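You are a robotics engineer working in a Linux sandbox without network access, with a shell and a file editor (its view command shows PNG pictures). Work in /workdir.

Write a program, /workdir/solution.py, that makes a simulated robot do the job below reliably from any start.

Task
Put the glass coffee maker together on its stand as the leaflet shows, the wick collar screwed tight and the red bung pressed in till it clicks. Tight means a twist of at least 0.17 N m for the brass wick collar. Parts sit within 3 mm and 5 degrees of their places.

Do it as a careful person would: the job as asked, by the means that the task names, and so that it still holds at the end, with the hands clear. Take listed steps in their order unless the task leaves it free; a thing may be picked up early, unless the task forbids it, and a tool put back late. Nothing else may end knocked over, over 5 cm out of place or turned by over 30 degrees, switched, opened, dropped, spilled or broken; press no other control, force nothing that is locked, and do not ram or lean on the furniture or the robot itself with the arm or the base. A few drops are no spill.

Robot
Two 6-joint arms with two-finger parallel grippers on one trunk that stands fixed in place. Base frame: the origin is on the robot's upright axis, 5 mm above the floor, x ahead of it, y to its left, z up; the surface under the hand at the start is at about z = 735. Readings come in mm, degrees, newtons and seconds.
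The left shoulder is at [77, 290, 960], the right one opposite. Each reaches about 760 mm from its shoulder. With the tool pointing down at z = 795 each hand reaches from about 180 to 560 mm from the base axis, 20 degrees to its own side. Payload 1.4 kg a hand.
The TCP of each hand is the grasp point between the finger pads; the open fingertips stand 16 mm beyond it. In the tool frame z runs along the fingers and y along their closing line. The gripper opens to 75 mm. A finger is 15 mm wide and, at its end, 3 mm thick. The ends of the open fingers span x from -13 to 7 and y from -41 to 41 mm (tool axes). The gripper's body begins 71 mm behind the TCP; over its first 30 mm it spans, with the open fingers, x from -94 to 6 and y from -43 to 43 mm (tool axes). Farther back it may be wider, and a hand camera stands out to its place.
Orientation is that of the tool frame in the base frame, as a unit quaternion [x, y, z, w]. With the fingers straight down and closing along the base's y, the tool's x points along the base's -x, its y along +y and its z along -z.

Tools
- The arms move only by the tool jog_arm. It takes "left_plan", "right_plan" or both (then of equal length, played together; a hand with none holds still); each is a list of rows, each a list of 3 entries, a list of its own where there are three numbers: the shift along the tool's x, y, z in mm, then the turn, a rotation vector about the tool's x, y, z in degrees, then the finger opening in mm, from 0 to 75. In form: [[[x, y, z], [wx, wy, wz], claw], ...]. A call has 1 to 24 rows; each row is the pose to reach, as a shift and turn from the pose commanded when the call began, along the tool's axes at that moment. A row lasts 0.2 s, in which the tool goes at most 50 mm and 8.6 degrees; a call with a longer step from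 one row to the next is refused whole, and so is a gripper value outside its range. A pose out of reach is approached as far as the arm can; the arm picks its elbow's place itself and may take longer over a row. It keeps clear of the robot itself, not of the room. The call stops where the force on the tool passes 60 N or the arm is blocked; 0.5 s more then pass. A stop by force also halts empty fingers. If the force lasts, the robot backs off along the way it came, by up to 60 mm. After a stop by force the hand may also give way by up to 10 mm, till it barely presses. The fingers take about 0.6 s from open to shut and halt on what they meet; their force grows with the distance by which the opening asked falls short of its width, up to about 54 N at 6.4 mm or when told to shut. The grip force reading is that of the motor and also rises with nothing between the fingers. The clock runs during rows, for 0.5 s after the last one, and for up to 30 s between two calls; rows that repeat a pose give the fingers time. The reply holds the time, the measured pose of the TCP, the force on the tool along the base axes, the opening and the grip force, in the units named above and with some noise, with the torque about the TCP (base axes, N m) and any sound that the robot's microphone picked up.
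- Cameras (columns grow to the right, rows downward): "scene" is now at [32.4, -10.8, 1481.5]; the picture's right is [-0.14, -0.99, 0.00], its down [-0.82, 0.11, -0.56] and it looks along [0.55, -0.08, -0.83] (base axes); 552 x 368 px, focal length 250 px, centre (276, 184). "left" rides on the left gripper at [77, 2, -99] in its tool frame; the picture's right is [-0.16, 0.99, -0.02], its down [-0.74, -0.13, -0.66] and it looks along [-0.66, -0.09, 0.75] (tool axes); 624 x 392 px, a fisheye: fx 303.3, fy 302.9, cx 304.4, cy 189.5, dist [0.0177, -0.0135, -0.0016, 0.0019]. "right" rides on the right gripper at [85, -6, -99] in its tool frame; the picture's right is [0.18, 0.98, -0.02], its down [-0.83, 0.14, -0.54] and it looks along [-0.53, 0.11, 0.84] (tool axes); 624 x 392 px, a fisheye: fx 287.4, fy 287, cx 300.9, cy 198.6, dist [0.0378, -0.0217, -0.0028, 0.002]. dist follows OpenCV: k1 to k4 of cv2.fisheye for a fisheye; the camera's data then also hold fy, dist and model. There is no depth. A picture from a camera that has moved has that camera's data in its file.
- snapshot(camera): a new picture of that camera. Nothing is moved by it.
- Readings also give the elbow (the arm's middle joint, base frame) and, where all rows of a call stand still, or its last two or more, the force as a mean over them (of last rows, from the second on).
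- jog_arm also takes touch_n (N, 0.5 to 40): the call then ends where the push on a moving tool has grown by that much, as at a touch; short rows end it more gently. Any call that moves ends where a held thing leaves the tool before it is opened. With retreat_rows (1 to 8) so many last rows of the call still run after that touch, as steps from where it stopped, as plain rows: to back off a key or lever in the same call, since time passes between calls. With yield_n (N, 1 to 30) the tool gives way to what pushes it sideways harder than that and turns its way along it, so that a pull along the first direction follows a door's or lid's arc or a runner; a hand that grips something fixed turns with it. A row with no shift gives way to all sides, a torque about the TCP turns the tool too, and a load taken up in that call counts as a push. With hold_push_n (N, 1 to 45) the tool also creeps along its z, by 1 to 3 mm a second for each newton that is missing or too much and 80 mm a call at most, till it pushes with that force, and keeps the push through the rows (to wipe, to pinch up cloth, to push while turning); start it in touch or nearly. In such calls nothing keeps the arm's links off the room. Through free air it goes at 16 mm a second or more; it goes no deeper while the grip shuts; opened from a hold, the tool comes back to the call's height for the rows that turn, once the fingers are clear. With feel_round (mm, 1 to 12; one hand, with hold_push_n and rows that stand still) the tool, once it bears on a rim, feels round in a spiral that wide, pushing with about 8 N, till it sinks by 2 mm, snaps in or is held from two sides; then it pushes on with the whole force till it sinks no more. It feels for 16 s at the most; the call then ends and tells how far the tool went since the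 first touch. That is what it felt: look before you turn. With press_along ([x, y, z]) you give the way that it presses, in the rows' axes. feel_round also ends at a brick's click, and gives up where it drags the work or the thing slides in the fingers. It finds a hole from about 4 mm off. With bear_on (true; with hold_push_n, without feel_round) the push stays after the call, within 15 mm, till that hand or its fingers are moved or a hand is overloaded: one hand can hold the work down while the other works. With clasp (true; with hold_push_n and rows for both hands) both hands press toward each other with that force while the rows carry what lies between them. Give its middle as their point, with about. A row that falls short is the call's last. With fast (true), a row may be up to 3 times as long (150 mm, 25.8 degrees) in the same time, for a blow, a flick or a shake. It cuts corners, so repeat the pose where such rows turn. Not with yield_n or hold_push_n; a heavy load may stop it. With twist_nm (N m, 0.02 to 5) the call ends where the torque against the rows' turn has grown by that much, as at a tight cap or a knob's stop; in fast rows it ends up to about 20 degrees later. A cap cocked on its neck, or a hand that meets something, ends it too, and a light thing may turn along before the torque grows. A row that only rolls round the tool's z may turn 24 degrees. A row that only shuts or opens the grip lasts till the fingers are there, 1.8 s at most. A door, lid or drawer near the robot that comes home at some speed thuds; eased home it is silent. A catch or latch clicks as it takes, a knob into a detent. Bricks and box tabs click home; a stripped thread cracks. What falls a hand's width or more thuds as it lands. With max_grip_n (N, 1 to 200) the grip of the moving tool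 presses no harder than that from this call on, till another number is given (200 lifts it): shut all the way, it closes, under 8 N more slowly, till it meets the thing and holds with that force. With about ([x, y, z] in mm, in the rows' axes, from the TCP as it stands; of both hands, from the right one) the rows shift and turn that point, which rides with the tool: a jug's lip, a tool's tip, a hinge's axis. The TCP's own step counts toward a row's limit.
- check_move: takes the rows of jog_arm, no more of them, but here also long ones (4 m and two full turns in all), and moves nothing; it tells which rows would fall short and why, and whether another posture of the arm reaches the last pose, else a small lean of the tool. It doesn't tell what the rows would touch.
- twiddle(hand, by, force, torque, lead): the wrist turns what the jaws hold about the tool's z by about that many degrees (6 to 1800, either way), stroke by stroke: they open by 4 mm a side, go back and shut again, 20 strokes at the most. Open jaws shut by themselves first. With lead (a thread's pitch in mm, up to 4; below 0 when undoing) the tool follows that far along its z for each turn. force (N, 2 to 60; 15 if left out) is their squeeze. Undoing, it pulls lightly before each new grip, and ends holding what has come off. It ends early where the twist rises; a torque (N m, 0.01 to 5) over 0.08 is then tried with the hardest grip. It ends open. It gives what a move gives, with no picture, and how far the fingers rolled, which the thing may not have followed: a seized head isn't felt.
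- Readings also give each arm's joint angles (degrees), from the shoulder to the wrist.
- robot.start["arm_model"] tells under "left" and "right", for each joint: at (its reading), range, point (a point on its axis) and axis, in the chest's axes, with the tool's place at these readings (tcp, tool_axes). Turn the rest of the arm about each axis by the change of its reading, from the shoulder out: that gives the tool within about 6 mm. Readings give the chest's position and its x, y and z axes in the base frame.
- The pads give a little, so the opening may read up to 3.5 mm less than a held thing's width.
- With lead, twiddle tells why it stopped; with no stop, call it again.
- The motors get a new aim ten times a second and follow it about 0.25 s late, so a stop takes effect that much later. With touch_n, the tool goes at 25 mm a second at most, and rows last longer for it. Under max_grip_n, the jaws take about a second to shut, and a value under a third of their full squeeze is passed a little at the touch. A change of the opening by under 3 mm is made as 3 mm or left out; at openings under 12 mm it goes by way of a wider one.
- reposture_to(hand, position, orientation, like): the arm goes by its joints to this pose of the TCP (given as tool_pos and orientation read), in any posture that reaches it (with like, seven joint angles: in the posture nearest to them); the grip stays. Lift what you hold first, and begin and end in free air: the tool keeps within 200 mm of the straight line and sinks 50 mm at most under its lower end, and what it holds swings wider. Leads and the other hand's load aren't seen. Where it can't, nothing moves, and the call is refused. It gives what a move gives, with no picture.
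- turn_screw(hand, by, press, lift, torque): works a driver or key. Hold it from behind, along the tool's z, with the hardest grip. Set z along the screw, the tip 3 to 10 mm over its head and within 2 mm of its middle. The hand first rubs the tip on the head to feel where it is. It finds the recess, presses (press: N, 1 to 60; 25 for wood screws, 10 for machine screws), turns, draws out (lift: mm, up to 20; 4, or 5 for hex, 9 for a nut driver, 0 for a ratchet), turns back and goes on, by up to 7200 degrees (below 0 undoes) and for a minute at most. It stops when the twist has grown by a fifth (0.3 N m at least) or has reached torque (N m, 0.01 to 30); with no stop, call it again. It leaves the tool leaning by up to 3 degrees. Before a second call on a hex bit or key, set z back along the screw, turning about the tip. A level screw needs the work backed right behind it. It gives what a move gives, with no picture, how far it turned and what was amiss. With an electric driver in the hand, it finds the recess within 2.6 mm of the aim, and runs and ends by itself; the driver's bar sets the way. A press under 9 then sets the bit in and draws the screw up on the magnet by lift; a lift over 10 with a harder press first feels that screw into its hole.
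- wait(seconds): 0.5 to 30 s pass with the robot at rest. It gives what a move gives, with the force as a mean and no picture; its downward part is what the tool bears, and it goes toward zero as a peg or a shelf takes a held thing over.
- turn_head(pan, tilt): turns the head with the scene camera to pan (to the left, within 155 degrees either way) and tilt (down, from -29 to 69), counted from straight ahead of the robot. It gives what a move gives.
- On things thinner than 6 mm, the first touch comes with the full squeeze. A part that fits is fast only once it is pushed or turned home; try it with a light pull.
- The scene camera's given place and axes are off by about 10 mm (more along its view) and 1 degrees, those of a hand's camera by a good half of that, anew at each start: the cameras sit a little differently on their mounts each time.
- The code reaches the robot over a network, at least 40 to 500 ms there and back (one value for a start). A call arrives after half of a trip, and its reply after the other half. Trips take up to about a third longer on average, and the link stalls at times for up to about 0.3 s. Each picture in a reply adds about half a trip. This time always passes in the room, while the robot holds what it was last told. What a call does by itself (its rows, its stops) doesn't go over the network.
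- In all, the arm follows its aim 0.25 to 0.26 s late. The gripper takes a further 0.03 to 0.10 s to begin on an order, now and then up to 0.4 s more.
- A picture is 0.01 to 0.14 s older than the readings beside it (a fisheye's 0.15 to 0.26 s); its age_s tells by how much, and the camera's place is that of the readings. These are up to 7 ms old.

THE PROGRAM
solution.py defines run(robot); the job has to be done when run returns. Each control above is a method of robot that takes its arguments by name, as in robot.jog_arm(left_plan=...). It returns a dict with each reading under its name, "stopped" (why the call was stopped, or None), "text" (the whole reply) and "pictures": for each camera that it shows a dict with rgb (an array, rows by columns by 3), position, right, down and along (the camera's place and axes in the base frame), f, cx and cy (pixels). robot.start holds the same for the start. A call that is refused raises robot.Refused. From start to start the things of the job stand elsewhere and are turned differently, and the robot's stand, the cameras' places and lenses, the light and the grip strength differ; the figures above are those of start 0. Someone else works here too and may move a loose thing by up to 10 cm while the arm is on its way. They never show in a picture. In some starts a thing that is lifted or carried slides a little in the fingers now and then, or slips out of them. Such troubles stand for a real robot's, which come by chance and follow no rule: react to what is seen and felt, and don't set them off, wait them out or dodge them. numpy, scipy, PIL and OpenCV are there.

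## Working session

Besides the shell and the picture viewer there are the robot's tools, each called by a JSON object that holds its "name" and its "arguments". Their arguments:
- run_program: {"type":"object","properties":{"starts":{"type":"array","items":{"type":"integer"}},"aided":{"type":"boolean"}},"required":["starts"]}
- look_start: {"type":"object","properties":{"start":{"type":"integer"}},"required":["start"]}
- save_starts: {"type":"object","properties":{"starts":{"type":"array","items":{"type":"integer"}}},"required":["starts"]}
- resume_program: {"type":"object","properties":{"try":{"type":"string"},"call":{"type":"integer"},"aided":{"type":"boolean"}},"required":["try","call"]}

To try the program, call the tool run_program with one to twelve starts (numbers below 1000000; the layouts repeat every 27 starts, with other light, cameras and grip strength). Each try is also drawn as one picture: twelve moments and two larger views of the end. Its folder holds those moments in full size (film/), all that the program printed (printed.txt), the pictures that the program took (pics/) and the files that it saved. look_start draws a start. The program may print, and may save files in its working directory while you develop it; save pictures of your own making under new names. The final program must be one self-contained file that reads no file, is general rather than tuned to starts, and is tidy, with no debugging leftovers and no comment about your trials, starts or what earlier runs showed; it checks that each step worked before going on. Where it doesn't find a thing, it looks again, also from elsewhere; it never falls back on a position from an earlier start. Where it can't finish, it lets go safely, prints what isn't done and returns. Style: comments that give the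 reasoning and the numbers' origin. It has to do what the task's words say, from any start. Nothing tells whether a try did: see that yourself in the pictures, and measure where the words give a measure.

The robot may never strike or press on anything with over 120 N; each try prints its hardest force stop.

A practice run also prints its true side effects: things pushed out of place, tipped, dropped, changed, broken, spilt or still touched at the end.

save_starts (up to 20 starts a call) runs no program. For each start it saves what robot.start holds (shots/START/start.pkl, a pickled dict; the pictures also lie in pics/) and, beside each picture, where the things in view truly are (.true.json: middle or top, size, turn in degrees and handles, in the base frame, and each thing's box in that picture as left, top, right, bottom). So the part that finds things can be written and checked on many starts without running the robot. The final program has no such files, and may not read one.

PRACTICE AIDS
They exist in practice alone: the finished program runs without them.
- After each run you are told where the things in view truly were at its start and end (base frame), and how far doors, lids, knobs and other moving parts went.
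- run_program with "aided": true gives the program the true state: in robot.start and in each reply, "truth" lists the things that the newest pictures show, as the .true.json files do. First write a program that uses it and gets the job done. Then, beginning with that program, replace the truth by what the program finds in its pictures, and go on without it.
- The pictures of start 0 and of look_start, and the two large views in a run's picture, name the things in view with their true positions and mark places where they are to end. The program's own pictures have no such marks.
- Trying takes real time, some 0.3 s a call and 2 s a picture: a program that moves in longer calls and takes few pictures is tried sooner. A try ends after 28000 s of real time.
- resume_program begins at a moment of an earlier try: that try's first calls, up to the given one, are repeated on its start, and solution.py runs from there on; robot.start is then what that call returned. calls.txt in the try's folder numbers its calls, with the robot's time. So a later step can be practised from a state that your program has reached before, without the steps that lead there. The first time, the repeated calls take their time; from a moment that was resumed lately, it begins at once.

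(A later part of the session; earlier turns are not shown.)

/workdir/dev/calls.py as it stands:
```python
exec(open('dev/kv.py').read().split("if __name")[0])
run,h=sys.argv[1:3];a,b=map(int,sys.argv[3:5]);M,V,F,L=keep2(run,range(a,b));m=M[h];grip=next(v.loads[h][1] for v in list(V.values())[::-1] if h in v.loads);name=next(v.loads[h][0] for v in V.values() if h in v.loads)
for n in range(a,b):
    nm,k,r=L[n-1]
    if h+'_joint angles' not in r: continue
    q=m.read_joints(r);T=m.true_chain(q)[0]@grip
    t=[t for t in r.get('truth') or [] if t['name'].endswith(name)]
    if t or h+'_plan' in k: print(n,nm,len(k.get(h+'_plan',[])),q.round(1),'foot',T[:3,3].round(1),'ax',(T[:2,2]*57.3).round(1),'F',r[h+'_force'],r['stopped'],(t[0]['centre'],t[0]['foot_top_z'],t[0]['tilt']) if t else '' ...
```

```bash
cd /workdir; cat src/90_job.py src/95_run.py
```

```text
# ------------------------------------------------------------------- the job

COLLAR_FOOT = 30.5     # above the burner's, when it is screwed down
STROKE = 106.0         # the wrist rolls 118 degrees either way
THREAD = 1150.0        # the collar seats after three turns
TABLE_PRESS = 22.0     # N; the table then holds the burner with 0.1 N m, twice what the thread runs with
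TIGHT = 0.35           # N m; 0.17 are asked, and the reading is good to about 0.06
BUNG_PRESS = 53.0      # N; a push fit may take 42, friction costs a few, and the robot stops at 60
TRIES = 5
FINGERTIP, COLLAR_PADS = 14.2 * UP, HOLDS["collar"].depth * UP    # in the tool frame


class Job:
    """The leaflet's steps."""

    def __init__(self, robot):
        self.world = World()
        self.rig = Rig(robot, self.world)
        self.sight = Sight(self.rig)
        self.handler = Handler(self.rig, self.sight)
        self.returnable = set(RACK_SEATS)

    # ---- the wick collar

    def can_screw(self, hand, spot, spare=0):
        """Whether the hand, pointing down, can roll all the way round a burner at this spot."""
        rig, radial = self.rig, bearing(spot - self.rig.models[hand].base)
        touching = ("burner", "collar", "lamp", "table")
        for yaw in np.linspace(-STROKE, STROKE, 9):
            joints = rig.solve(hand, Berth(spot).tool(nominal_grip("lamp", 0), radial + yaw), slack=4 + spare / 3)
            if joints is None or rig.clearance(hand, joints, HOLDS["lamp"].opening, touching) < 14 + spare:
                return False
        return 275 + spare < np.linalg.norm((spot - rig.models[hand].base)[:2]) < 425 - spare

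    def workplace(self, name):
        """Have the burner stand where a hand can screw it; returns that hand."""
        handler, places = self.handler, self.world.places
        holder = handler.holder("collar")
        collar = self.rig.held(holder) if holder else places.get("collar", places.get(name))
        hands = sorted(HANDS, key=lambda hand: -SIDE[hand] * collar[1, 3])
        for _ in range(4):
            self.sight.step_back()
            stands = name in places and lean(places[name]) < 5 and places[name][2, 3] < self.world.table + 8
            if stands and self.can_screw(hands[0], places[name][:3, 3]):
                return hands[0]
            for hand in list(self.rig.loads):
                if self.rig.loads[hand][0] != name:
                    self.lay_aside(hand)
            spots = handler.free_spots(name, np.array([380, 200 * SIDE[hands[0]], 0]))
            spot = next((spot for spot in spots if self.can_screw(hands[0], spot, spare=10)), None)
            if spot is None:
                hands.reverse()
            else:
                handler.put(handler.fetch(name, flat_berth(spot)), flat_berth(spot))
        raise Trouble("no room to screw the collar on")

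    def start_collar(self):
        hand = self.workplace("burner")
        self.handler.fetch("collar", self.handler.seat_berth("collar", hands=(hand,), pitches=(0,)))
        if not self.can_screw(hand, self.world.places["burner"][:3, 3]):
            raise Trouble("something was moved into the way")
        self.handler.insert(hand, SEATS["collar"])
        self.run_down(hand, THREAD)

    def roll(self, hand, berth, grip, yaw, pace, press=0.0):
        """Roll the hand about the collar to a yaw (from the arm's own direction)."""
        rig, radial = self.rig, bearing(berth.position - self.rig.models[hand].base)
        start = wrap(hand_yaw(rig.tool(hand)) - radial)
        yaws = radial + np.linspace(start, yaw, int(abs(yaw - start) / 8) + 2)[1:]
        if not rig.follow(hand, [berth.tool(grip, yaw) for yaw in yaws], pace, -press * UP, COLLAR_PADS):
            raise Trouble("the hand was stopped while it turned the collar")
        return start - yaw

    def run_down(self, hand, angle):
        """Turn the held collar down its thread, pressing so that the table holds the burner."""
        rig, world, handler = self.rig, self.world, self.handler
        while True:
            berth, grip = Berth(rig.held(hand)[:3, 3]), rig.loads[hand][1]
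            for press in (TABLE_PRESS / 2, TABLE_PRESS):
                rig.follow(hand, [berth.tool(grip, hand_yaw(rig.tool(hand)))], 15, -press * UP, COLLAR_PADS)
            angle -= self.roll(hand, berth, grip, -STROKE, 28, TABLE_PRESS)
            self.roll(hand, berth, grip, -STROKE, 15)
            del rig.loads[hand]
            rig.grip(hand, HOLDS["lamp"].opening)
            # From here on the two count as one; the collar is at most 4.5 mm higher than that shape has it.
            world.places.pop("burner", None)
            world.loose.discard("burner")
            world.places["lamp"] = pose(np.r_[berth.position[:2], world.table])
            world.loose.add("lamp")
            berth, grip = Berth(world.places["lamp"][:3, 3] + 2 * UP), nominal_grip("lamp", 0)
            yaw = STROKE if angle > 0 else 0
            self.roll(hand, berth, grip, yaw, 36)
            rig.adapt(hand)
            if not handler.close_on(hand, "lamp", grip, hand_yaw(rig.tool(hand)), backs=(2,)):
                raise Trouble("lost the collar while turning it")
            if angle <= 0:
                return

    def meeting(self, hand):
        """Where this hand can hold the lamp in the air by its collar while the other takes its body
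        from the side: the berth, this hand's yaw, and the other's grip and yaw."""
        rig, other, best = self.rig, OTHER[hand], (-np.inf,)
        R = hand_axes(0, 90)
        side_grip = inverse(pose(11 * UP - 6 * R[:, 2], R))
        for x, y, height in product((340, 370, 400), (90, 130, 170, 210), (150, 175, 200)):
            berth = Berth(np.array([x, y * SIDE[hand], self.world.table + height]))
            across = bearing(berth.position - rig.models[other].base)
            T = berth.tool(side_grip, across)
            postures = [(other, rig.solve(other, T)), (other, rig.solve(other, backed(T, 70)))]
            postures += [(hand, rig.solve(hand, berth.tool(rig.loads[hand][1], across + yaw)))
                         for yaw in self.air_stroke(hand)]
            if all(joints is not None for _, joints in postures):
                room, safe = (min(rig.clearance(arm, joints, touching=HANDS, wary=wary) for arm, joints in postures)
                              for wary in (False, True))
                slack = min(rig.models[arm].slack(joints) for arm, joints in postures)
                inland = min(*self.world.inland([berth.position]), INLAND)
                score = min(room, 30) + np.clip(safe, 0, 10) + min(slack, 12) + inland / 6 - height / 25
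                best = max(best, (score, berth, across), key=lambda option: option[0]) if room > 12 else best
        if len(best) == 1:
            raise Trouble("no room for both hands at the burner")
        return best[1], best[2], side_grip

    @staticmethod
    def air_stroke(hand):
        """First and last yaw, from that of the other hand, between which the grippers clear each other."""
        return (10, -60) if hand == "left" else (60, -10)

    def twist(self, hand):
        """The torque about the vertical on the hand, as a mean of several readings."""
        return np.mean([self.rig.call("wait", seconds=0.5)[hand + "_wrist_torque"][2] for _ in range(4)])

    def lift_lamp(self):
        """Lift the burner by its collar with a hand that points down; returns that hand."""
        rig, world, handler = self.rig, self.world, self.handler
        hand = handler.holder("lamp")
        if hand is None or abs(grip_pitch(rig.loads[hand][1])) > 8:
            hand = self.workplace("lamp")
            handler.fetch("lamp", Berth(world.places["lamp"][:3, 3], 35, hands=(hand,), pitches=(0,)))
        self.sight.rest(OTHER[hand])
        self.sight.rise(hand, world.table + 85)
        view, held = rig.look(hand), rig.held(hand)
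        lifted, left = (self.sight.fit("burner", T, [2, 2, 2, 0, 0, 0], [view])
                        for T in (held, pose([*held[:2, 3], world.table])))
        if is_good(left) and left.share > lifted.share:
            rig.loads[hand] = "collar", rig.loads[hand][1] @ pose(COLLAR_FOOT * UP)
            world.places["burner"] = left.T
            world.loose.add("burner")
            raise Trouble("the collar has not caught its thread")
        self.sight.measure_grip(hand)
        return hand

    def take_body(self, hand, side_grip, across):
        """Shut this hand on the body of the burner that hangs from the other."""
        rig, lamp = self.rig, self.rig.held(OTHER[hand])
        for back in (30, 0):
            fit = self.sight.fit("lamp", lamp, [3, 3, 3, 1, 1, 0], [rig.look(hand)])
            if not is_good(fit):
                raise Trouble("the second hand cannot see the burner")
            lamp = fit.T
            rig.settle(hand, backed(Berth(lamp[:3, 3]).tool(side_grip, across), back), 1.5 + back / 10)
        if abs(rig.grip(hand, 0, max_grip_n=40) - HOLDS["burner"].width) > 4:
            raise Trouble("the second hand missed the burner")

    def stroke(self, hand, berth, yaw, last):
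        """Turn the collar in small steps up to the last yaw. True as soon as the twist that is felt says tight."""
        rig, grip, felt = self.rig, self.rig.loads[hand][1], 0.0
        while yaw > last:
            # Against a hard stop the two wrists' springs build up 0.09 N m a degree.
            yaw -= 4 if felt < TIGHT / 2 else 1.5
            rig.follow(hand, [berth.tool(grip, yaw)], 12)
            felt = rig.reply[hand + "_wrist_torque"][2]
            if felt > TIGHT - 0.05 and (twist := self.twist(hand)) > TIGHT:
                print(f"The wick collar holds a twist of {twist:.2f} N m.")
                rig.follow(hand, [berth.tool(grip, hand_yaw(rig.tool(hand)) + 2)], 10)
                return True
        return False

    def wrench(self, hand, first, last):
        """Turn the collar stroke after stroke while the other hand holds the burner."""
        rig, load, berth = self.rig, self.rig.loads[hand], Berth(self.rig.held(hand)[:3, 3])
        for _ in range(int(THREAD / (first - last)) + 2):
            if self.stroke(hand, berth, first, last):
                return
            del rig.loads[hand]
            try:
                rig.grip(hand, HOLDS["lamp"].opening)
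                rig.move(hand, berth.tool(load[1], first), pace=30)
                rig.settle(hand, berth.tool(load[1], first), 2)
            finally:
                rig.loads[hand] = load
                rig.grip(hand, 0)
        raise Trouble("the collar does not get tight")

    def screw_collar(self):
        rig = self.rig
        if "lamp" not in self.world.places and not self.handler.holder("lamp"):
            self.start_collar()
        hand = self.lift_lamp()
        berth, across, side_grip = self.meeting(hand)
        other, grip, (first, last) = OTHER[hand], rig.loads[hand][1], across + np.array(self.air_stroke(hand))
        rig.travel(hand, rig.solve(hand, berth.tool(grip, first)))
        if not self.sight.review(hand, berth.position - 130 * UP):    # the other hand's camera hangs that low
            raise Trouble("something was moved")
        rig.grip(other, OPEN)
        rig.travel(other, rig.solve(other, backed(berth.tool(side_grip, across), 70)))
        try:
            self.take_body(other, side_grip, across)
            self.wrench(hand, first, last)
        finally:
            rig.grip(other, OPEN)
            rig.move(other, backed(rig.tool(other), 70))

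    # ---- the burner

    def guide(self, distance):
        """A point of the guide's middle line on the plate, so far before the ring's middle."""
        return apply(self.world.places["stand"], [-distance, 0, Stand.PLATE_TOP])

    def place_lamp(self):
        """Stand the lamp in the mouth of the guide: nearer than 50 mm the fingers would meet the ring."""
        rig, handler = self.rig, self.handler
        hand = handler.fetch("lamp", flat_berth(self.guide(52), pitches=(50, 56)))
        yaw = handler.bring(hand, flat_berth(self.guide(52)))
        if not (self.sight.review(hand, self.guide(52), but="stand") and self.sight.confirm("stand", [rig.look(hand)])):
            raise Trouble("something was moved")
        handler.set_down(hand, flat_berth(self.guide(52)), yaw)
        self.world.loose.discard("stand")

    def pusher(self, R, distance):
        """The tool's pose with these axes whose shut fingertips touch a lamp so far before its place."""
        lamp, ahead = self.guide(distance), self.world.places["stand"][:3, 0]
        T = pose(lamp - 26 * ahead + 13 * UP - R @ FINGERTIP, R)
        for _ in range(3):
            T = shifted(T, SHAPES["lamp"].distance(apply(T, gripper_points(0)) - lamp).min() * ahead)
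        return T

    def push_stance(self, distance):
        """The hand and axes for the push. Only a gripper turned on its side fits between table and ring."""
        rig, options = self.rig, []
        for hand, yaw, pitch, roll in product(HANDS, range(-45, 46, 15), (40, 48, 56), (-90, -70, 70, 90)):
            R = hand_axes(bearing(self.world.places["stand"][:3, 0]) + yaw, pitch) @ turn([0, 0, roll])
            first, last = self.pusher(R, distance + 8), self.pusher(R, -2)
            natural = rig.solve(hand, first @ pose(axes=turn([0, 0, -roll])), slack=-8)
            postures = [None if natural is None else rig.solve(hand, first, natural + [0, 0, 0, 0, 0, -roll])]
            for T in (last, backed(first, 50)):
                postures.append(None if postures[-1] is None else rig.solve(hand, T, postures[0]))
            if postures[-1] is not None:
                room = min(rig.clearance(hand, joints, 0, ("lamp",)) for joints in postures)
                score = 2 * min(room, 10) + min(*map(rig.models[hand].slack, postures), 12) - abs(yaw) / 6
                options += [(score, hand, R, postures[-1])] * (room > 4)
        if not options:
            raise Trouble("no hand can push the burner in")
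        return max(options, key=lambda option: option[0])[1:]

    def slide_lamp(self):
        rig, world, handler = self.rig, self.world, self.handler

        def distance():
            return -apply(inverse(world.places["stand"]), world.places["lamp"][:3, 3])[0]

        if "lamp" in world.loose or handler.holder("lamp"):
            self.place_lamp()
        self.sight.step_back()
        hand, R, posture = self.push_stance(distance())
        rig.grip(hand, 0, max_grip_n=20)
        rig.travel(hand, posture)
        if not self.sight.review(hand, self.guide(110)):
            raise Trouble("something was moved")
        view = rig.look(hand)
        if not (self.sight.confirm("stand", [view]) and self.sight.confirm("lamp", [view])):
            raise Trouble("cannot see the burner on the stand")
        first = self.pusher(R, distance() + 8)
        rig.settle(hand, first)
        rig.move(hand, self.pusher(R, -2), pace=2.5, free=False)
        # The burner slides with about half a newton; three times that is still too little to move the stand.
        rig.follow(hand, [self.pusher(R, 0)], 2.5, 1.5 * world.places["stand"][:3, 0], FINGERTIP)
        rig.move(hand, self.pusher(R, 30), pace=6)
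        rig.move(hand, backed(rig.tool(hand), 30), pace=8)
        if not handler.is_home("lamp", hand):
            raise Trouble("the burner is not under the ring")

    # ---- the glassware

    def make_way(self):
        """Bring the bung and the lid forward if the glassware on the stand would shut the hands off from them."""
        handler, places = self.handler, self.world.places
        for name in ("bung", "lid"):
            self.withdraw()
            present = dict(places)
            try:
                for part in hosts(name)[-2::-1]:
                    places[part] = pose(handler.home(part))
                goal = handler.seat_berth(name)
                if handler.plan(name, handler.source(name), goal):
                    continue
                berth = handler.stopover(name, goal, lambda berth: True)
            finally:
                places.update(present)
            handler.put(handler.fetch(name, berth), berth)
        self.withdraw()

    def assemble(self, name):
        handler, T = self.handler, self.world.places.get(name)
        if T is not None and handler.on_host(name, T):    # an earlier try has left it there
            hand = self.sight.watcher(T[:3, 3])
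            self.sight.check(name, hand)
            if handler.on_host(name, self.world.places[name]) and handler.is_home(name, hand):
                return
        hand = handler.holder(name)
        if not (hand and handler.has_entered(hand, SEATS[name])):
            hand = handler.fetch(name, handler.seat_berth(name))
        handler.insert(hand, SEATS[name])
        handler.release(hand)
        if name != "bung" and not handler.is_home(name, hand):
            raise Trouble(f"the {name} does not sit right")

    def press_bung(self):
        """Press on the bung's top with both fingertips, harder and harder, till it snaps in."""
        rig, world = self.rig, self.world
        self.sight.step_back()
        world.places["bung"] = pose(self.handler.home("bung"))
        top, tip = apply(world.places["bung"], SHAPES["bung"].height * UP), FINGERTIP + [5.5, 0, 0]
        hand = min(HANDS, key=lambda hand: np.linalg.norm(top - rig.models[hand].base))
        # The steeper the hand, the less the push bends its soft wrist.
        steepest = (hand_axes(bearing(top - rig.models[hand].base), pitch) for pitch in range(10, 50, 3))
        R = next((R for R in steepest if rig.solve(hand, pose(top + 25 * UP - R @ tip, R)) is not None), None)
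        if R is None:
            raise Trouble("the bung is out of reach")
        rig.grip(hand, 27)    # the tips then stand midway between the bung's hole and its edge
        above = pose(top + 25 * UP - R @ tip, R)
        rig.travel(hand, rig.solve(hand, above))
        for height in (9, 4):
            if not self.sight.confirm("bung", [rig.look(hand)]):
                raise Trouble("cannot see the bung in the globe's neck")
            T = pose(apply(world.places["bung"], SHAPES["bung"].height * UP) - R @ tip, R)
            rig.settle(hand, shifted(T, height * UP))
        rig.move(hand, shifted(T, -2 * UP), pace=2, free=False)
        T, model = rig.tool(hand), rig.models[hand]
        for force in np.arange(BUNG_PRESS % 4 + 4, BUNG_PRESS + 1, 4):
            # An aim that is 200 mm ahead of the tool counts as a blocked arm, except in a held push.
            aim, options = model.chain(rig.aim[hand])[0], {}
            if apart(aim, model.chain(rig.motors[hand])[0])[0] > 150:
                options = dict(hold_push_n=float(min(force, 45)), press_along=(-aim[2, :3]).tolist())
                rig.aim_unsure[hand] = True
            if not rig.follow(hand, [T], 14, -force * UP, tip, **options) or "snap" in rig.heard:
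                break
        rig.follow(hand, [T], 20)
        for share in (0.4, 1, 1):
            rig.move(hand, between(T, above, share), pace=6, free=rig.tool(hand)[2, 3] > T[2, 3] + 3)
        if "snap" not in rig.heard:
            raise Trouble("the bung has not clicked")
        print("The bung has clicked.")
        if not self.handler.is_home("bung", hand):
            raise Trouble("the bung does not sit right")

    # ---- the whole

    def lay_aside(self, hand):
        """Put the held part down safely: back into the rack, or onto a free spot of the table."""
        rig, handler, (name, grip) = self.rig, self.handler, self.rig.loads[hand]
        if name in self.returnable:
            self.returnable.remove(name)    # should this fail, the next try takes the table
            return handler.put_back(hand)
        for berth in handler.free_berths(name, rig.held(hand)[:3, 3]):
            if handler.stance(hand, name, grip, berth)[1] is not None:
                return handler.put(hand, berth)
        raise Trouble(f"no room to put the {name} down")

    def follow_fall(self, name):
        """Expect a part that has slipped out where it would be if it fell straight down."""
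        world, below = self.world, self.world.places[name][:2, 3]
        if name in RACK_SEATS and world.in_rack(name):
            world.places[name] = pose(self.handler.home(name, RACK_SEATS[name]))
        elif self.handler.has_seat(name) and np.linalg.norm(self.handler.home(name)[:2] - below) < 12:
            world.places[name] = pose(self.handler.home(name))
        else:
            spot = apply(inverse(world.places["stand"]), [[*below, world.table + 5]])
            on_plate = SHAPES["stand"].distance(spot)[0] < 0
            world.places[name] = resting(name, np.r_[below, world.table + Stand.PLATE_TOP * on_plate], RESTS[name][0])
            world.loose.add(name)

    def recover(self, trouble):
        """Get back to a state from which a step can be tried again."""
        rig = self.rig
        if isinstance(trouble, Dropped):
            self.follow_fall(trouble.name)
        for hand in HANDS:
            if hand not in rig.loads and rig.opening[hand] == 0 and rig.width(hand) > 3:
                rig.relax(hand)
                rig.grip(hand, min(rig.width(hand) + 20, OPEN))
            if hand in rig.loads:
                self.sight.measure_grip(hand)
                name = rig.loads[hand][0]
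                seats = (SEATS[name], RACK_SEATS[name]) if name in RACK_SEATS else ()
                if any(self.handler.has_entered(hand, seat) for seat in seats):
                    return    # it has slid down into the seat, and is best let down further
            rig.back_off(hand)
        if isinstance(trouble, Dropped):
            self.sight.step_back()
            self.sight.check(trouble.name)
        self.sight.refresh()

    def attempt(self, text, step):
        """Do a step, with some more tries if it goes wrong. False if it cannot be done."""
        trouble = None
        for _ in range(TRIES):
            try:
                if trouble:
                    self.recover(trouble)
                step()
                return True
            except Exception as error:    # whatever it is, the hands must not be left with glass in them
                trouble = error
                print(f"{text}: {error}")
        return False

    def withdraw(self):
        for hand in HANDS:
            if hand in self.rig.loads:
                self.lay_aside(hand)
            if hand in self.rig.loads:
                raise Trouble("something was moved")
        self.sight.step_back()

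    def steps(self):
        return [("Finding the parts", self.sight.survey),
                ("Screwing the wick collar tight", self.screw_collar),
                ("Sliding the burner under the ring", self.slide_lamp),
                ("Making way for the glassware", self.make_way),
                ("Setting the globe into the ring", lambda: self.assemble("globe")),
                ("Setting the bung into the globe", lambda: self.assemble("bung")),
                ("Pressing the bung in", self.press_bung),
                ("Putting the funnel through the bung", lambda: self.assemble("funnel")),
                ("Putting the filter rod into the funnel", lambda: self.assemble("rod")),
                ("Putting the lid on", lambda: self.assemble("lid"))]


def run(robot):
    job = Job(robot)
    steps = job.steps()
    while steps and job.attempt(*steps[0]):
        steps.pop(0)
    undone = [text for text, _ in steps]
    if not job.attempt("Clearing the hands", job.withdraw):
        undone.append("Clearing the hands")
    print(f"Not done: {'; '.join(undone)}." if undone else "The coffee maker is put together.")
```

```bash
cd /workdir; python3 dev/calls.py 051_start102 right 660 682 | cut -c1-250; ls runs/051_start102/pics | sed -n 1,400p | tr '\n' ' ' | cut -c1-3000; cat dev/kv.py
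```

```text
660 wait 0 [26.8 -1.4 90.  27.7 88.7 -2.8] foot [ 493.1  -70.2 1056.5] ax [-18.2  -9.5] F [-1.0, -0.1, -0.7] None ([476.0, -81.0, 1107.0], [1057.0, 1158.0], 21)
662 jog_arm 7 [26.1 -0.2 88.9 29.3 88.2 -3.2] foot [ 494.5  -75.1 1049.8] ax [-17.   -8.7] F [-0.3, 0.0, -0.3] None ([479.0, -86.0, 1101.0], [1050.0, 1152.0], 19)
663 jog_arm 7 [26.3  0.2 88.6 29.4 88.3 -3. ] foot [ 494.9  -72.9 1049.5] ax [-16.8  -8.8] F [-2.8, -1.6, -3.2] None ([479.0, -85.0, 1101.0], [1050.0, 1151.0], 19)
664 wait 0 [26.2  0.1 88.7 29.3 88.2 -3. ] foot [ 495.1  -73.  1049.6] ax [-16.9  -8.8] F [1.3, -0.3, -0.4] None ([479.0, -85.0, 1101.0], [1050.0, 1151.0], 19)
666 wait 0 [26.2  0.1 88.7 29.3 88.2 -3. ] foot [ 495.1  -73.  1049.6] ax [-16.9  -8.8] F [-1.2, -0.4, -1.0] None ([480.0, -85.0, 1101.0], [1050.0, 1151.0], 19)
668 jog_arm 20 [26.1  2.6 87.3 31.4 88.1 -3. ] foot [ 494.5  -74.2 1032.3] ax [-14.1  -7.5] F [-0.3, -0.5, 0.3] None ([481.0, -85.0, 1084.0], [1033.0, 1135.0], 16)
669 jog_arm 0 [26.1  2.6 87.3 31.4 88.1 -3. ] foot [ 494.5  -74.2 1032.3] ax [-14.1  -7.5] F [-0.9, -0.3, -0.2] None ([481.0, -85.0, 1084.0], [1033.0, 1135.0], 16)
670 jog_arm 5 [26.3  5.1 86.1 32.9 88.4 -3.2] foot [ 495.1  -73.8 1014.7] ax [-11.7  -6. ] F [0.2, 0.3, 0.7] None ([484.0, -84.0, 1067.0], [1017.0, 1118.0], 13)
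671 jog_arm 9 [26.5 10.1 83.4 35.9 88.6 -3.2] foot [495.1 -73.  984.3] ax [-7.2 -3.5] F [-5.8, -2.4, -4.2] None ([488.0, -81.0, 1038.0], [987.0, 1088.0], 8)
672 jog_arm 3 [26.4 12.8 81.2 37.8 88.3 -3.2] foot [495.4 -72.2 971.8] ax [-4.9 -2.6] F [-2.1, -0.4, -0.9] None ([490.0, -79.0, 1025.0], [975.0, 1075.0], 5)
673 jog_arm 7 [26.3 13.  81.6 37.6 88.4 -3.1] foot [495.2 -73.4 968.3] ax [-4.5 -2.4] F [-1.0, -0.7, -1.8] None ([489.0, -79.0, 1021.0], [971.0, 1071.0], 5)
674 jog_arm 7 [26.3 12.7 82.3 37.2 88.4 -3.1] foot [494.6 -74.3 966.9] ax [-4.6 -2.4] F [-1.2, -1.2, -1.1] None ([489.0, -80.0, 1020.0], [970.0, 1070.0], 5)
675 jog_arm 7 [26.3 12.3 81.8 37.5 88.3 -3.2] foot [495.1 -73.5 972.8] ax [-5.1 -2.7] F [-1.4, -1.1, -1.6] None ([489.0, -80.0, 1026.0], [976.0, 1076.0], 6)
676 jog_arm 7 [26.2 12.5 81.7 37.7 88.5 -3. ] foot [494.9 -74.5 971.8] ax [-4.9 -2.6] F [-1.2, -1.2, -2.0] None ([489.0, -80.0, 1025.0], [975.0, 1075.0], 5)
677 jog_arm 15 [26.3 15.7 80.  39.1 88.4 -3.2] foot [495.6 -73.7 953.6] ax [-2.4 -1.3] F [-0.1, 0.7, -0.7] None ([492.0, -79.0, 1007.0], [957.0, 1056.0], 3)
678 jog_arm 1 [26.3 15.7 80.  39.1 88.3 -3.2] foot [495.2 -73.4 953.3] ax [-2.3 -1.3] F [0.7, -0.1, 0.6] None ([492.0, -79.0, 1007.0], [957.0, 1056.0], 2)
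679 jog_arm 4 [26.3 15.6 79.7 38.4 88.3 -3.2] foot [499.9 -71.1 958.1] ax [-3.3 -1.8] F [0.9, 0.1, -0.6] None ([613.0, 129.0, 754.0], [739.0, 769.0], 94)
680 jog_arm 8 [26.3  7.8 79.8 46.2 88.3 -3.3] foot [461.1 -90.8 998. ] ax [-3.2 -1.7] F [1.4, 1.1, 0.5] None ([667.0, 201.0, 754.0], [735.0, 773.0], 94)
681 wait 0 [26.3  7.8 79.9 46.2 88.3 -3.3] foot [461.2 -90.7 997.9] ax [-3.2 -1.7] F [0.0, 0.4, 0.1] None ([667.0, 201.0, 754.0], [735.0, 773.0], 94)
000_left.json 000_left.png 000_right.json 000_right.png 000_scene.json 000_scene.png 009_left.json 009_left.png 012_left.json 012_left.png 016_left.json 016_left.png 019_left.json 019_left.png 023_left.json 023_left.png 026_left.json 026_left.png 030_left.json 030_left.png 033_left.json 033_left.png 037_left.json 037_left.png 040_left.json 040_left.png 044_left.json 044_left.png 049_right.json 049_right.png 052_right.json 052_right.png 056_right.json 056_right.png 059_right.json 059_right.png 063_right.json 063_right.png 066_right.json 066_right.png 070_right.json 070_right.png 073_right.json 073_right.png 077_right.json 077_right.png 080_right.json 080_right.png 084_right.json 084_right.png 090_left.json 090_left.png 092_right.json 092_right.png 094_left.json 094_left.png 102_left.json 102_left.png 107_left.json 107_left.png 110_left.json 110_left.png 113_left.json 113_left.png 117_left.json 117_left.png 120_left.json 120_left.png 124_left.json 124_left.png 127_left.json 127_left.png 130_left.json 130_left.png 134_right.json 134_right.png 137_right.json 137_right.png 141_left.json 141_left.png 144_left.json 144_left.png 147_left.json 147_left.png 153_left.json 153_left.png 156_left.json 156_left.png 160_left.json 160_left.png 163_left.json 163_left.png 166_left.json 166_left.png 169_left.json 169_left.png 173_left.json 173_left.png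 176_left.json 176_left.png 179_left.json 179_left.png 183_left.json 183_left.png 187_right.json 187_right.png 190_right.json 190_right.png 193_right.json 193_right.png 197_right.json 197_right.png 200_right.json 200_right.png 203_right.json 203_right.png 206_right.json 206_right.png 210_right.json 210_right.png 213_right.json 213_right.png 216_right.json 216_right.png 222_left.json 222_left.png 224_right.json 224_right.png 226_left.json 226_left.png 229_left.json 229_left.png 237_left.json 237_left.png 241_left.json 241_left.png 244_left.json 244_left.png 246_left.json 246_left.png 249_right.json 249_right.png 253_right.json 253_right.png 256_right.json 256_right.png 258_left.json 258_left.png 261_right.json 261_right.png 264_left.json 264_left.png 280_left.json 280_left.png 294_left.json 294_left.png 307_left.json 307_left.png 321_left.json 321_left.png 334_left.json 334_left.png 346_left.json 346_left.png 352_left.json 352_left.png 354_left.json 354_left.png 359_left.json 359_left.png 361_right.json 361_right.png 366_right.json 366_right.png 369_right.json 369_right.png 405_left.json 405_left.png 407_left.json 407_left.png 409_right.json 409_right.png 416_left.json 416_left.png 421_left.json 421_left.png 423_right.json 423_right.png 426_left.json 426_left.png 429_left.json 429_left.png 439_left.json 439_left.png 442_left.json 442_left.png 444_left.json 444_left.png 446_right.json 446_right.png 448_left.json 448_left.png 460_left.json 460_left.png 462_right.json 462_right.png 464_left.json 464_left.png 472_left.json 472_left.png 477_left.json 477_left.png 480_left.json 480_left.png 490_left.json 490_left.png 494_left
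exec(open('/workdir/dev/vw.py').read())
def pic(p): return p if p['rgb'].ndim==3 else dict(p,rgb=cv2.imdecode(p['rgb'],1)[...,::-1])
def keep(run):
    first,E,K,L=pickle.load(open(f'runs/{run}/keep.pkl','rb'));M={h:ArmModel(first,h) for h in HANDS}
    for h in HANDS: M[h].error[:]=E[h]
    V={k[1]:View(k[2],pic(k[3]),M,k[4],k[5],k[6]) for k in K if k[0]=='view'}
    return M,V,[k for k in K if k[0]=='fit'],L
def keep2(run,nos):
    first,E,K,L=pickle.load(open(f'runs/{run}/keep.pkl','rb'));M={h:ArmModel(first,h) for h in HANDS}
    for h in HANDS: M[h].error[:]=E[h]
    V={k[1]:View(k[2],pic(k[3]),M,k[4],k[5],k[6]) for k in K if k[0]=='view' and k[1] in nos}
    return M,V,[k for k in K if k[0]=='fit'],L
def showfits(run,sel=None,out='v/a.png',cols=4,size=380,half=None,dots=True):
    M,V,F,L=keep(run);ims=[]
    for i,f in enumerate(F):
        if sel is not None and i not in sel and i-len(F) not in sel: continue
        _,n,level,start,spread,pivot,T,S=f;sh=SHAPES[n.strip('^')];sh2=Upper(sh,level) if level else sh
        if level: sh2.radius=sh.radius
        for no,fr,o in S:
            if no in V: ims.append(lab(overlay(V[no],[(sh2,fr@T)],half,[(SHAPES[a],b) for a,b in o],size,dots),f'{i} {n} v{no}'))
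    grid(ims,cols,out)
def rig_of(path):
    d=pickle.load(open(path,'rb'));w=World();r=Rig(type('R0',(),dict(start=d['start'])),w);r.reply=d['reply']
    for h in HANDS: r.models[h].error[:]=d['err'][h]
    for k,v in d['rig'].items(): setattr(r,k,v)
    w.table,w.places,w.loose=d['table'],d['places'],d['loose'];w.fixtures=[(cylinder(a,b),T) for a,b,T in d['fixtures']];w.clutter=None if d['clutter'] is None else cKDTree(d['clutter'])
    if 'tube' not in w.places and w.fixtures: w.places['tube'],w.places['socket']=w.fixtures[0][1],w.fixtures[1][1];w.fixtures=[(RACK_BOARD,w.fixtures[3][1])]
    w.top=d.get('top');S=Sight(r);return r,S,Handler(r,S)
if __name__=='__main__' and len(sys.argv)>1: showfits(sys.argv[1],[int(a) for a in sys.argv[2:]] or None)
```

```bash
cd /workdir; cat src/70_rig.py
```

```text
# ------------------------------------------------------------------- moving

OPEN = 75.0
ROWS = 24       # the most that a call takes
MARGIN = 22.0   # kept from things on the way: fast moves trail and cut corners by up to 15 mm
GUARD = 18.0    # the robot stops an arm about this far short of the other
# From how the joints trail their aims, in free air and when bearing on the table: the springs
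# (80 and 10 N m a radian, here per degree) and the degrees that friction holds each joint back.
STIFFNESS = np.radians([80, 80, 80, 10, 10, 10])
FRICTION = np.array([0.11, 0.2, 0.13, 0.19, 0.16, 0.14])
# A fading tremor of the aims leaves each joint where it would be without friction. With these
# signs the joints' swings all but cancel at the tool.
TREMOR = FRICTION * [1, 1, -1, 1, 1, -1]
LEVERS = [700, 700, 500, 300, 220, 130]    # from each joint's axis to the farthest point that it moves
# The detours that are tried: so far up, and so far back toward the shoulder.
DETOURS = ((50, 0), (0, 60), (85, 0), (70, 60), (130, 20), (120, 60), (0, 150), (130, 110), (220, 40), (220, 140),
           (320, 80), (320, 200))


class Dropped(Trouble):
    def __init__(self, name, hand):
        super().__init__(f"the {name} slipped out of the {hand} hand")
        self.name, self.hand = name, hand


class Rig:
    """The robot as calibrated: where its hands truly are, and how to bring them somewhere."""

    def __init__(self, robot, world):
        self.robot, self.world, self.reply = robot, world, robot.start
        self.models = {hand: ArmModel(robot.start, hand) for hand in HANDS}
        self.motors = {hand: self.models[hand].read_joints(robot.start) for hand in HANDS}
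        self.aim = dict(self.motors)
        self.aim_unsure = dict.fromkeys(HANDS, False)
        # Per joint: the backlash taken up, and what the aim is ahead for friction and for the load.
        self.play, self.drag, self.bias = ({hand: np.zeros(6) for hand in HANDS} for _ in range(3))
        self.opening = dict.fromkeys(HANDS, OPEN)    # as last ordered
        self.loads = {}                              # per hand, the held part's name and pose in the tool frame
        self.span = {}                               # per hand, the opening that was read on that part
        self.barred = {hand: [] for hand in HANDS}   # postures in which the robot would not go on
        self.heard = ""

    def call(self, name, **arguments):
        self.reply = getattr(self.robot, name)(**arguments)
        for hand in HANDS:
            motors = self.models[hand].read_joints(self.reply)
            self.play[hand] = np.clip(self.play[hand] + motors - self.motors[hand], -BACKLASH, BACKLASH)
            self.motors[hand] = motors
        self.heard += f" {self.reply.get('heard') or ''}"
        return self.reply

    def joints(self, hand):
        return self.motors[hand] - self.play[hand]

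    def tool(self, hand):
        return self.models[hand].true_chain(self.joints(hand))[0]

    def held(self, hand):
        """Pose of the part in the hand."""
        return self.tool(hand) @ self.loads[hand][1]

    def width(self, hand):
        return self.reply[hand + "_width"]

    def look(self, hand):
        self.call("wait", seconds=0.5)    # a picture is up to 0.26 s old, so the arm must have been still
        picture, model = self.robot.snapshot(camera=hand)["pictures"][hand], self.models[hand]
        # The camera's place is given more finely than the joints' angles.
        self.motors[hand] = model.invert(camera_pose(picture) @ inverse(model.mount), self.motors[hand])
        joints, widths = {h: self.joints(h) for h in HANDS}, {h: self.width(h) for h in HANDS}
        return View(hand, picture, self.models, joints, widths, self.loads)

    # ---- what is free

    def solve(self, hand, T, guess=None, slack=3.0):
        """Motor angles for a true pose that keep off the joints' limits, or None."""
        model = self.models[hand]
        if guess is None:
            # Elbow up, arm turned toward the target, wrist rolled to the hand's heading.
            azimuth = bearing(T[:3, 3] - model.base)
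            guess = [azimuth * model.axes[0][2], 35, 95, 0, 90, np.clip(wrap(hand_yaw(T) - azimuth), -100, 100)]
        joints = model.solve(T, guess)
        return joints if joints is not None and model.slack(joints) >= slack else None

    def clearance(self, hand, joints, width=None, touching=(), wary=False, bare=False):
        """Least distance of the arm and, unless bare, its load from the room and the other arm.

        The fingers and the load may come as near as they like to the things named in touching.
        """
        T, pivots, _ = self.models[hand].true_chain(joints)
        points = gripper_points(round(self.width(hand) if width is None else width))
        fingers, body = points[points[:, 2] > -70], points[points[:, 2] <= -70]
        if hand in self.loads and not bare:
            name, grip = self.loads[hand]
            fingers = np.vstack([fingers, apply(grip, SHAPES[name].surface)])
        centres, radii = arm_balls(self.models[hand], T, pivots)
        groups = ((apply(T, fingers), 0.0, touching),
                  (np.vstack([centres, apply(T, body)]), np.r_[radii, np.zeros(len(body))], ()))
        gaps = [4 * np.abs(joints - barred).max() - 10 for barred in self.barred[hand]]    # free from 8 degrees off
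        if OTHER[hand] not in touching:
            gaps += [self.arm_gap(OTHER[hand], points, radii) - GUARD for points, radii, _ in groups]
        return min(gaps + [self.world.clearance(*group, wary) for group in groups])

    def arm_gap(self, hand, points, radii):
        """Least distance from some balls to an arm and to what it holds."""
        T, pivots, _ = self.models[hand].true_chain(self.motors[hand])
        centres, sizes = arm_balls(self.models[hand], T, pivots)
        gaps = (np.linalg.norm(points[:, None] - centres, axis=-1) - sizes).min(1)
        gripper = gripper_tree(round(self.width(hand)))
        gaps = np.minimum(gaps, gripper.query(apply(inverse(T), points), distance_upper_bound=200)[0] - 3)
        if hand in self.loads:
            name, grip = self.loads[hand]
            gaps = np.minimum(gaps, SHAPES[name].distance(apply(inverse(T @ grip), points)))
        return float((gaps - radii).min())

    def route(self, hand, goal):
        """Postures that lead to the goal: straight if that is free, else over and behind things."""
        start, model = self.motors[hand], self.models[hand]
        ends = np.array([model.true_chain(joints)[0][:3, 3] for joints in (start, goal)])
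        tight = np.array([self.clearance(hand, joints) for joints in (start, goal)])
        tight = tight - 0.3 * np.abs(tight) - 1

        def is_free(first, last, wary=False):
            # The margin asked for grows with the distance from the ends, where it may be tight.
            sweep = np.abs(np.radians(last - first)) @ LEVERS    # mm that any point moves at most
            share = 0.0
            while share < 1:
                joints = first + share * (last - first)
                room = self.clearance(hand, joints, wary=wary)
                away = np.linalg.norm(ends - model.true_chain(joints)[0][:3, 3], axis=1)
                if room < min(MARGIN, *(tight + 0.15 * away)):
                    return False
                share += np.clip(room - MARGIN / 2, 8.0, 80.0) / max(sweep, 1e-6)
            return True

        def detours(joints):
            T = model.true_chain(joints)[0]
            backs = np.array([heading(bearing(model.base - T[:3, 3]) + aside) for aside in (0, 30, -30, 55, -55)])
            for up, behind in DETOURS:
                shifts = up * UP + behind * backs
                if hand in self.loads:
                    here, *there = self.world.inland((T @ self.loads[hand][1])[:3, 3] + [0 * UP, *shifts])
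                    shifts = shifts[np.array(there) >= min(here - 15, INLAND)]
                via = self.solve(hand, shifted(T, shifts[0]), joints) if len(shifts) else None
                if via is not None and is_free(joints, via):
                    yield via

        if is_free(start, goal, wary=np.linalg.norm(ends[1] - ends[0]) > 40):
            return [goal]
        ways = [[a, b, goal] for a, b in product([start, *detours(start)], [goal, *detours(goal)])]
        ways.sort(key=lambda way: np.abs(np.diff([start] + way, axis=0))[:, :4].sum())
        way = next((way for wary in (True, False) for way in ways if is_free(way[0], way[1], wary)), None)
        return way or self.explore(model, start, goal, is_free)

    @staticmethod
    def explore(model, start, goal, is_free):
        """A way out of a tight corner: trees of random free steps grow from both ends till they see each other."""
        random, trees = np.random.default_rng(0), ([[start]], [[goal]])
        for n in range(600):
            tree, other = trees[n % 2], trees[1 - n % 2]
            target = tree[0][0] + random.normal(size=6) * [30, 25, 30, 30, 30, 20]
            branch = min(tree, key=lambda branch: np.linalg.norm(branch[-1] - target))
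            joints = branch[-1] + 25 * unit(target - branch[-1])
            if model.slack(joints) > 3 and is_free(joints, branch[-1]):
                tree.append(branch + [joints])
                partner = min(other, key=lambda branch: np.linalg.norm(branch[-1] - joints))
                if is_free(joints, partner[-1]):
                    return (tree[-1] + partner[::-1])[::(-1) ** n][1:]
        return None

    # ---- moves

    def jog(self, hand, aims, **options):
        """Send postures as rows; False if the robot stopped. Rows count from the last aim, so that is kept track of."""
        model = self.models[hand]
        for first in range(0, len(aims), ROWS):
            origin, batch = inverse(model.chain(self.aim[hand])[0]), aims[first:first + ROWS]
            steps = [origin @ model.chain(aim)[0] for aim in batch]
            rows = [[T[:3, 3].tolist(), turn_of(T[:3, :3]).tolist(), self.opening[hand]] for T in steps]
            reply = self.call("jog_arm", **{hand + "_plan": rows}, **options)
            stopped = reply["stopped"] or any("out of reach" in key for key in reply)
            # After a stop the robot has put its aim about where the arm is.
            self.aim[hand] = self.motors[hand] if stopped else batch[-1]
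            self.aim_unsure[hand] |= bool(stopped)
            self.feel_loads()
            if stopped:
                return False
        return True

    def feel_loads(self):
        for hand in list(self.loads):
            if self.width(hand) < self.span[hand] - 5:
                name, grip = self.loads.pop(hand)
                self.world.places[name], self.bias[hand] = self.tool(hand) @ grip, np.zeros(6)
                raise Dropped(name, hand)

    def sweep(self, hand, aims, pace):
        """Rows through these aims at so many mm each (a fifth as many degrees), easing in and out if fast."""
        legs = [np.linspace(a, b, int(np.abs(b - a).max() / 3) + 2)[1:] for a, b in zip(aims[:-1], aims[1:])]
        marks = np.vstack([aims[:1], *legs])
        poses = [self.models[hand].chain(mark)[0] for mark in marks]
        steps = [max(distance, 5 * angle, 1e-6) for distance, angle in map(apart, poses[:-1], poses[1:])]
        length = np.cumsum([0, *steps])
        weights = np.ones(int(length[-1] / pace) + 1)
        if pace > 12 and length[-1] > 12:
            weights = np.r_[0.4, weights, 0.4]
        along = np.cumsum(weights) / weights.sum() * length[-1]
        return list(np.stack([np.interp(along, length, angles) for angles in marks.T], 1))

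    def lead(self, hand, postures):
        """Aims that bring the motors to these postures: each joint's is ahead by what its friction takes."""
        aims, last = [], self.motors[hand]
        for posture in postures:
            step = posture - last
            self.drag[hand] = np.where(np.abs(step) > 0.05, FRICTION * np.sign(step), self.drag[hand])
            aims.append(posture + self.bias[hand] + self.drag[hand])
            last = posture
        return aims

    def adapt(self, hand):
        """In free air, what the arm is still off its aim comes from its load: allow for it from now on."""
        if self.aim_unsure[hand]:
            self.aim[hand], self.aim_unsure[hand] = self.motors[hand] + self.bias[hand] + self.drag[hand], False
        model = self.models[hand]
        lag = model.chain(self.motors[hand])[0][:3, 3] - model.chain(self.aim[hand] - self.drag[hand])[0][:3, 3]
        if lag[2] > 9 or np.hypot(*lag[:2]) > 14 - 0.7 * min(lag[2], 0):    # no part's weight does that
            self.relax(hand)
            raise Trouble(f"the {hand} hand has met something")
        # Every move ends some 0.15 degrees off by chance, so a small surprise counts for little.
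        surprise = self.aim[hand] - self.motors[hand] - self.drag[hand] - self.bias[hand]
        self.bias[hand] = self.bias[hand] + np.clip(np.abs(surprise).max(), 0.35, 0.9) * surprise

    def relax(self, hand):
        """Put the aim where the arm is: a load then rests on its support, and the hand stays put when it lets go."""
        self.bias[hand], self.drag[hand] = np.zeros(6), np.zeros(6)
        self.jog(hand, self.sweep(hand, np.array([self.aim[hand], self.motors[hand]]), 6))

    def travel(self, hand, goal):
        """Bring the arm to a posture by a free way."""
        way = None if goal is None else self.route(hand, goal)
        if way is None:
            raise Trouble(f"no free way for the {hand} arm")
        for postures in (way, [goal]):    # once more if the load has turned out to be other than allowed for
            aims, pace = [self.aim[hand]] + self.lead(hand, postures), 24 if hand in self.loads else 38
            rows = [row for leg in zip(aims[:-1], aims[1:]) for row in self.sweep(hand, np.array(leg), pace)]
            if not self.jog(hand, rows):
                break
            self.adapt(hand)
            if np.abs(self.motors[hand] - goal).max() < 4:
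                return
        self.barred[hand].append(self.motors[hand])
        raise Trouble(f"the {hand} arm did not get through")

    def follow(self, hand, poses, pace, force=(0, 0, 0), point=(0, 0, 0), **options):
        """Go through true poses while bearing with a force at a point of the tool frame.

        The joints are springs of very unlike stiffness, so an aim straight beyond the point would
        push askew. Each joint's aim is instead ahead by just the torque that the force asks of it.
        """
        postures, torques = [self.motors[hand]], []
        for target in poses:
            joints = self.solve(hand, target, postures[-1], slack=-3)
            if joints is None:
                raise Trouble(f"out of the {hand} arm's reach")
            T, pivots, axes = self.models[hand].true_chain(joints)
            postures.append(joints + self.play[hand])
            torques.append(np.cross(axes, apply(T, point) - pivots) @ force / 1000)
        aims = np.array(self.lead(hand, postures[1:])) + np.array(torques) / STIFFNESS
        return self.jog(hand, self.sweep(hand, np.vstack([self.aim[hand], aims]), pace), **options)

    def move(self, hand, target, pace=10.0, free=True):
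        """Go straight to a true pose; free says that nothing is touched there."""
        start = self.tool(hand)
        distance, angle = apart(start, target)
        count = int(max(distance / 10, angle / 5)) + 1
        if not self.follow(hand, [between(start, target, (n + 1) / count) for n in range(count)], pace):
            raise Trouble(f"the {hand} hand was stopped")
        if free:
            self.adapt(hand)

    def lift(self, hand, target):
        """Raise the held part to a pose of the tool, pulling along its axis with just the force that it takes.

        A wrist that is left to sag under that force drags the part along, or jams it in its seat.
        """
        start, point = self.tool(hand), apply(self.loads[hand][1], SHAPES[self.loads[hand][0]].height / 2 * UP)
        height, risen, short, force = max(target[2, 3] - start[2, 3], 4), 0.0, np.inf, 0.0
        for _ in range(40):
            goal = min(risen + (4 if short > 2.5 else 20), height)
            self.follow(hand, [between(start, target, goal / height)], 5, force * UP, point)
            risen = self.tool(hand)[2, 3] - start[2, 3]
            if risen > height - 3:
                return self.adapt(hand)
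            short = goal - risen
            force = min(force + np.clip(short / 5, -1, 1), 20)    # the arm gives about 5 mm a newton
        self.relax(hand)
        raise Trouble(f"the {self.loads[hand][0]} does not come up")

    def ease(self, hand, target, rows=2):
        """A move of some millimetres, spread over so many rows, and freed of friction by the tremor."""
        joints = self.solve(hand, target, self.motors[hand], slack=-3)
        if joints is None:
            raise Trouble(f"out of the {hand} arm's reach")
        row = np.arange(1, rows + 6)[:, None]
        share, swing = np.minimum(row / rows, 1), (-1) ** row * np.interp(row, [1, rows + 4, rows + 5], [2.2, 0.8, 0])
        self.jog(hand, list((1 - share) * self.aim[hand] + share * (joints + self.bias[hand]) + swing * TREMOR))
        self.drag[hand], self.play[hand] = np.zeros(6), np.zeros(6)

    def settle(self, hand, target, tolerance=1.2, point=(0, 0, 0)):
        """Bring a point of the tool frame to its place in free air; each try lands within about a millimetre."""
        for attempt in range(6):
            miss = np.linalg.norm((apply(self.tool(hand), point) - apply(target, point)) * [1, 1, 0.6])
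            if miss < tolerance * (1 + 0.15 * attempt):
                return
            if miss > 8:
                self.move(hand, target, pace=6)
            else:
                self.ease(hand, target)
                self.adapt(hand)

    def back_off(self, hand):
        """Get clear of things: a load straight up, an empty hand back along its fingers."""
        for _ in range(7 if hand in self.loads else 3):
            T = self.tool(hand)
            T = shifted(T, 20 * (UP if hand in self.loads else -T[:3, 2]))
            is_clear = self.clearance(hand, self.motors[hand], touching=HANDS) > 15
            if is_clear or self.solve(hand, T, self.motors[hand]) is None:
                return
            self.move(hand, T, pace=5, free=False)

    def grip(self, hand, opening, **options):
        """Order an opening, wait for the fingers and return the width that they reach."""
        self.opening[hand] = float(opening)
        self.jog(hand, [self.aim[hand]] * 4, **options)
        return self.width(hand)
```

```bash
cd /workdir; ls runs/051_start102 runs/051_start102/film; ls runs/051_start102/pics | awk -F_ '$1>650 && $1<700' | grep png | tr '\n' ' '; sed -n 675,684p runs/051_start102/calls.txt | cut -c1-400; cat dev/calls.py; cat dev/full.py
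```

```text
runs/051_start102:
calls.txt
dbg.txt
film
film.png
keep.pkl
pics
printed.txt
solution.py
state_step0.pkl
state_step1.pkl
state_step2.pkl
state_step3.pkl
state_step4.pkl
state_step5.pkl
state_step6.pkl
state_step7.pkl
state_trouble1.pkl
state_trouble2.pkl
state_trouble3.pkl
state_trouble4.pkl
state_trouble5.pkl

runs/051_start102/film:
00_0s.png
01_40s.png
02_81s.png
03_162s.png
04_239s.png
05_331s.png
06_515s.png
07_712s.png
08_930s.png
09_1088s.png
10_1273s.png
11_1435s.png
651_right.png 654_right.png 658_left.png 661_left.png 663_right.png 666_left.png 669_right.png 681_right.png 686_right.png 689_right.png 698_right.png 675 1143.7 s jog_arm
676 1145.7 s jog_arm
677 1149.3 s jog_arm
678 1150.1 s jog_arm
679 1151.7 s jog_arm
680 1153.9 s jog_arm
681 1155.0 s wait
682 1155.0 s snapshot
683 1160.6 s jog_arm
684 1161.7 s wait
exec(open('dev/kv.py').read().split("if __name")[0])
run,h=sys.argv[1:3];a,b=map(int,sys.argv[3:5]);M,V,F,L=keep2(run,range(a,b));m=M[h];grip=next(v.loads[h][1] for v in list(V.values())[::-1] if h in v.loads);name=next(v.loads[h][0] for v in V.values() if h in v.loads)
for n in range(a,b):
    nm,k,r=L[n-1]
    if h+'_joint angles' not in r: continue
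    q=m.read_joints(r);T=m.true_chain(q)[0]@grip
    t=[t for t in r.get('truth') or [] if t['name'].endswith(name)]
    if t or h+'_plan' in k: print(n,nm,len(k.get(h+'_plan',[])),q.round(1),'foot',T[:3,3].round(1),'ax',(T[:2,2]*57.3).round(1),'F',r[h+'_force'],r['stopped'],(t[0]['centre'],t[0]['foot_top_z'],t[0]['tilt']) if t else '')
trace(Job,'workplace','start_collar','run_down','lift_lamp','take_body','wrench','place_lamp','slide_lamp','assemble','press_bung','lay_aside','recover')
trace(Handler,'put_back','insert','enter','is_home','close_on','set_down','stopover','turn_over');trace(Sight,'review','check','measure_grip','refresh','tour')
Berth.__repr__=lambda s:str(s.position.round(1))
import traceback
def after(cls,n,f):
    g=getattr(cls,n)
    def k(s,*a,**kw):
        out=g(s,*a,**kw);f(s,out,*a,**kw);return out
    setattr(cls,n,k)
def tr(r,n):
    t=r.robot.truth.get('burner' if n=='lamp' else n);return '' if not t else f"| true {t['centre'][:2]} foot {t['foot_top_z'][0]} tilt {t['tilt']}"
def rel(r):
    t=r.robot.truth;return wrap(t['collar']['yaw']-t['burner']['yaw']) if 'collar' in t and 'burner' in t else ''
after(Job,'twist',lambda s,t,h:log('   twist %.3f'%t))
def _fo(s,ok,h,poses,pace,force=(0,0,0),*a,**k):
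    if all(s.opening[x]==0 for x in HANDS) and s.width(OTHER[h])>40: log('     w yaw %.1f'%hand_yaw(s.tool(h)),'M',s.reply[h+'_wrist_torque'][2],s.reply[OTHER[h]+'_wrist_torque'][2],'lag6 %.1f'%(s.aim[h]-s.motors[h])[5],'rel',rel(s))
    elif pace==5 and a: log('     lift F %.1f'%force[2],(s.tool(h)-poses[-1])[:3,3].round(1),'z %.0f'%s.tool(h)[2,3],'ang %.1f'%apart(s.tool(h),poses[-1])[1])
    elif s.opening[h]==27: log('     p',np.round(force[2]),s.tool(h)[:3,3].round(1),s.reply[h+'_force'],list(k),tr(s,'bung'))
after(Rig,'follow',_fo)
def _ea(s,o,h,T,rows=2):
    if rows>2: n,g=s.loads[h];log('   ease in',n,(s.held(h)[:3,3]-(T@g)[:3,3]).round(1),tr(s,n))
after(Rig,'ease',_ea)
after(Handler,'close_on',lambda s,o,h,n,*a,**k:log('   closed',o,s.rig.width(h),tr(s.rig,n),*(('rel',rel(s.rig),tr(s.rig,'collar')) if n=='lamp' else ())))
after(Sight,'measure_grip',lambda s,o,h:log('   grip',o,s.rig.held(h)[:3,3].round(1),'lean %.1f'%lean(s.rig.held(h)),tr(s.rig,s.rig.loads[h][0])))
after(Handler,'is_home',lambda s,o,n,h:log('   home',o,tr(s.rig,n)))
_ad=Rig.adapt
def _adapt(s,h):
    m=s.models[h];lag=m.chain(s.motors[h])[0][:3,3]-m.chain(s.aim[h]-s.drag[h])[0][:3,3]
    if lag[2]>5 or np.hypot(*lag[:2])>7-0.5*min(lag[2],0): log('   LAG',h,lag.round(1),s.aim_unsure[h],list(s.loads))
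    return _ad(s,h)
Rig.adapt=_adapt
_ff=Sight.find_fallen
def ff(s,n,v):
    q=QUIET[0];QUIET[0]=True
    try: f=_ff(s,n,v)
    finally: QUIET[0]=q
    log('   fallen',n,middle(n,f.T).round(1),'lean %.0f head %.0f share %.2f n %d'%(lean(f.T),bearing(f.T[:3,2]),f.share,f.count),tr(s.rig,n));return f
Sight.find_fallen=ff
def job_of(robot,path=None):
    r=begin(robot,path);j=Job.__new__(Job);j.rig,j.world=r,r.world;j.sight=Sight(r);j.handler=Handler(r,j.sight);return j
def go(robot,path=None,first=0,last=99,pre=None):
    j=job_of(robot,path);r=j.rig;cnt=[0]
    def wrapped(step):
        def f():
            try: step()
            except Exception as e:
                log('TROUBLE',r.robot.n,repr(e),' < '.join(f.name for f in traceback.extract_tb(e.__traceback__)[::-1] if len(f.name)>1));tell(r,*r.robot.fresh);cnt[0]+=1;mark(r,f'trouble{cnt[0]}');raise
        return f
    try:
        if pre: pre(j)
        for k,(text,step) in enumerate(j.steps()):
            if first<=k<=last:
                QUIET[0]=k==0
                if not j.attempt(text,wrapped(step)): log('FAILED',text);break
                mark(r,f'step{k}')
                if k==0: log({n:T[:3,3].round(1).tolist() for n,T in r.world.places.items()});tell(r,*r.robot.truth)
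        j.attempt('clear',wrapped(j.withdraw))
    finally: finish(r)
```

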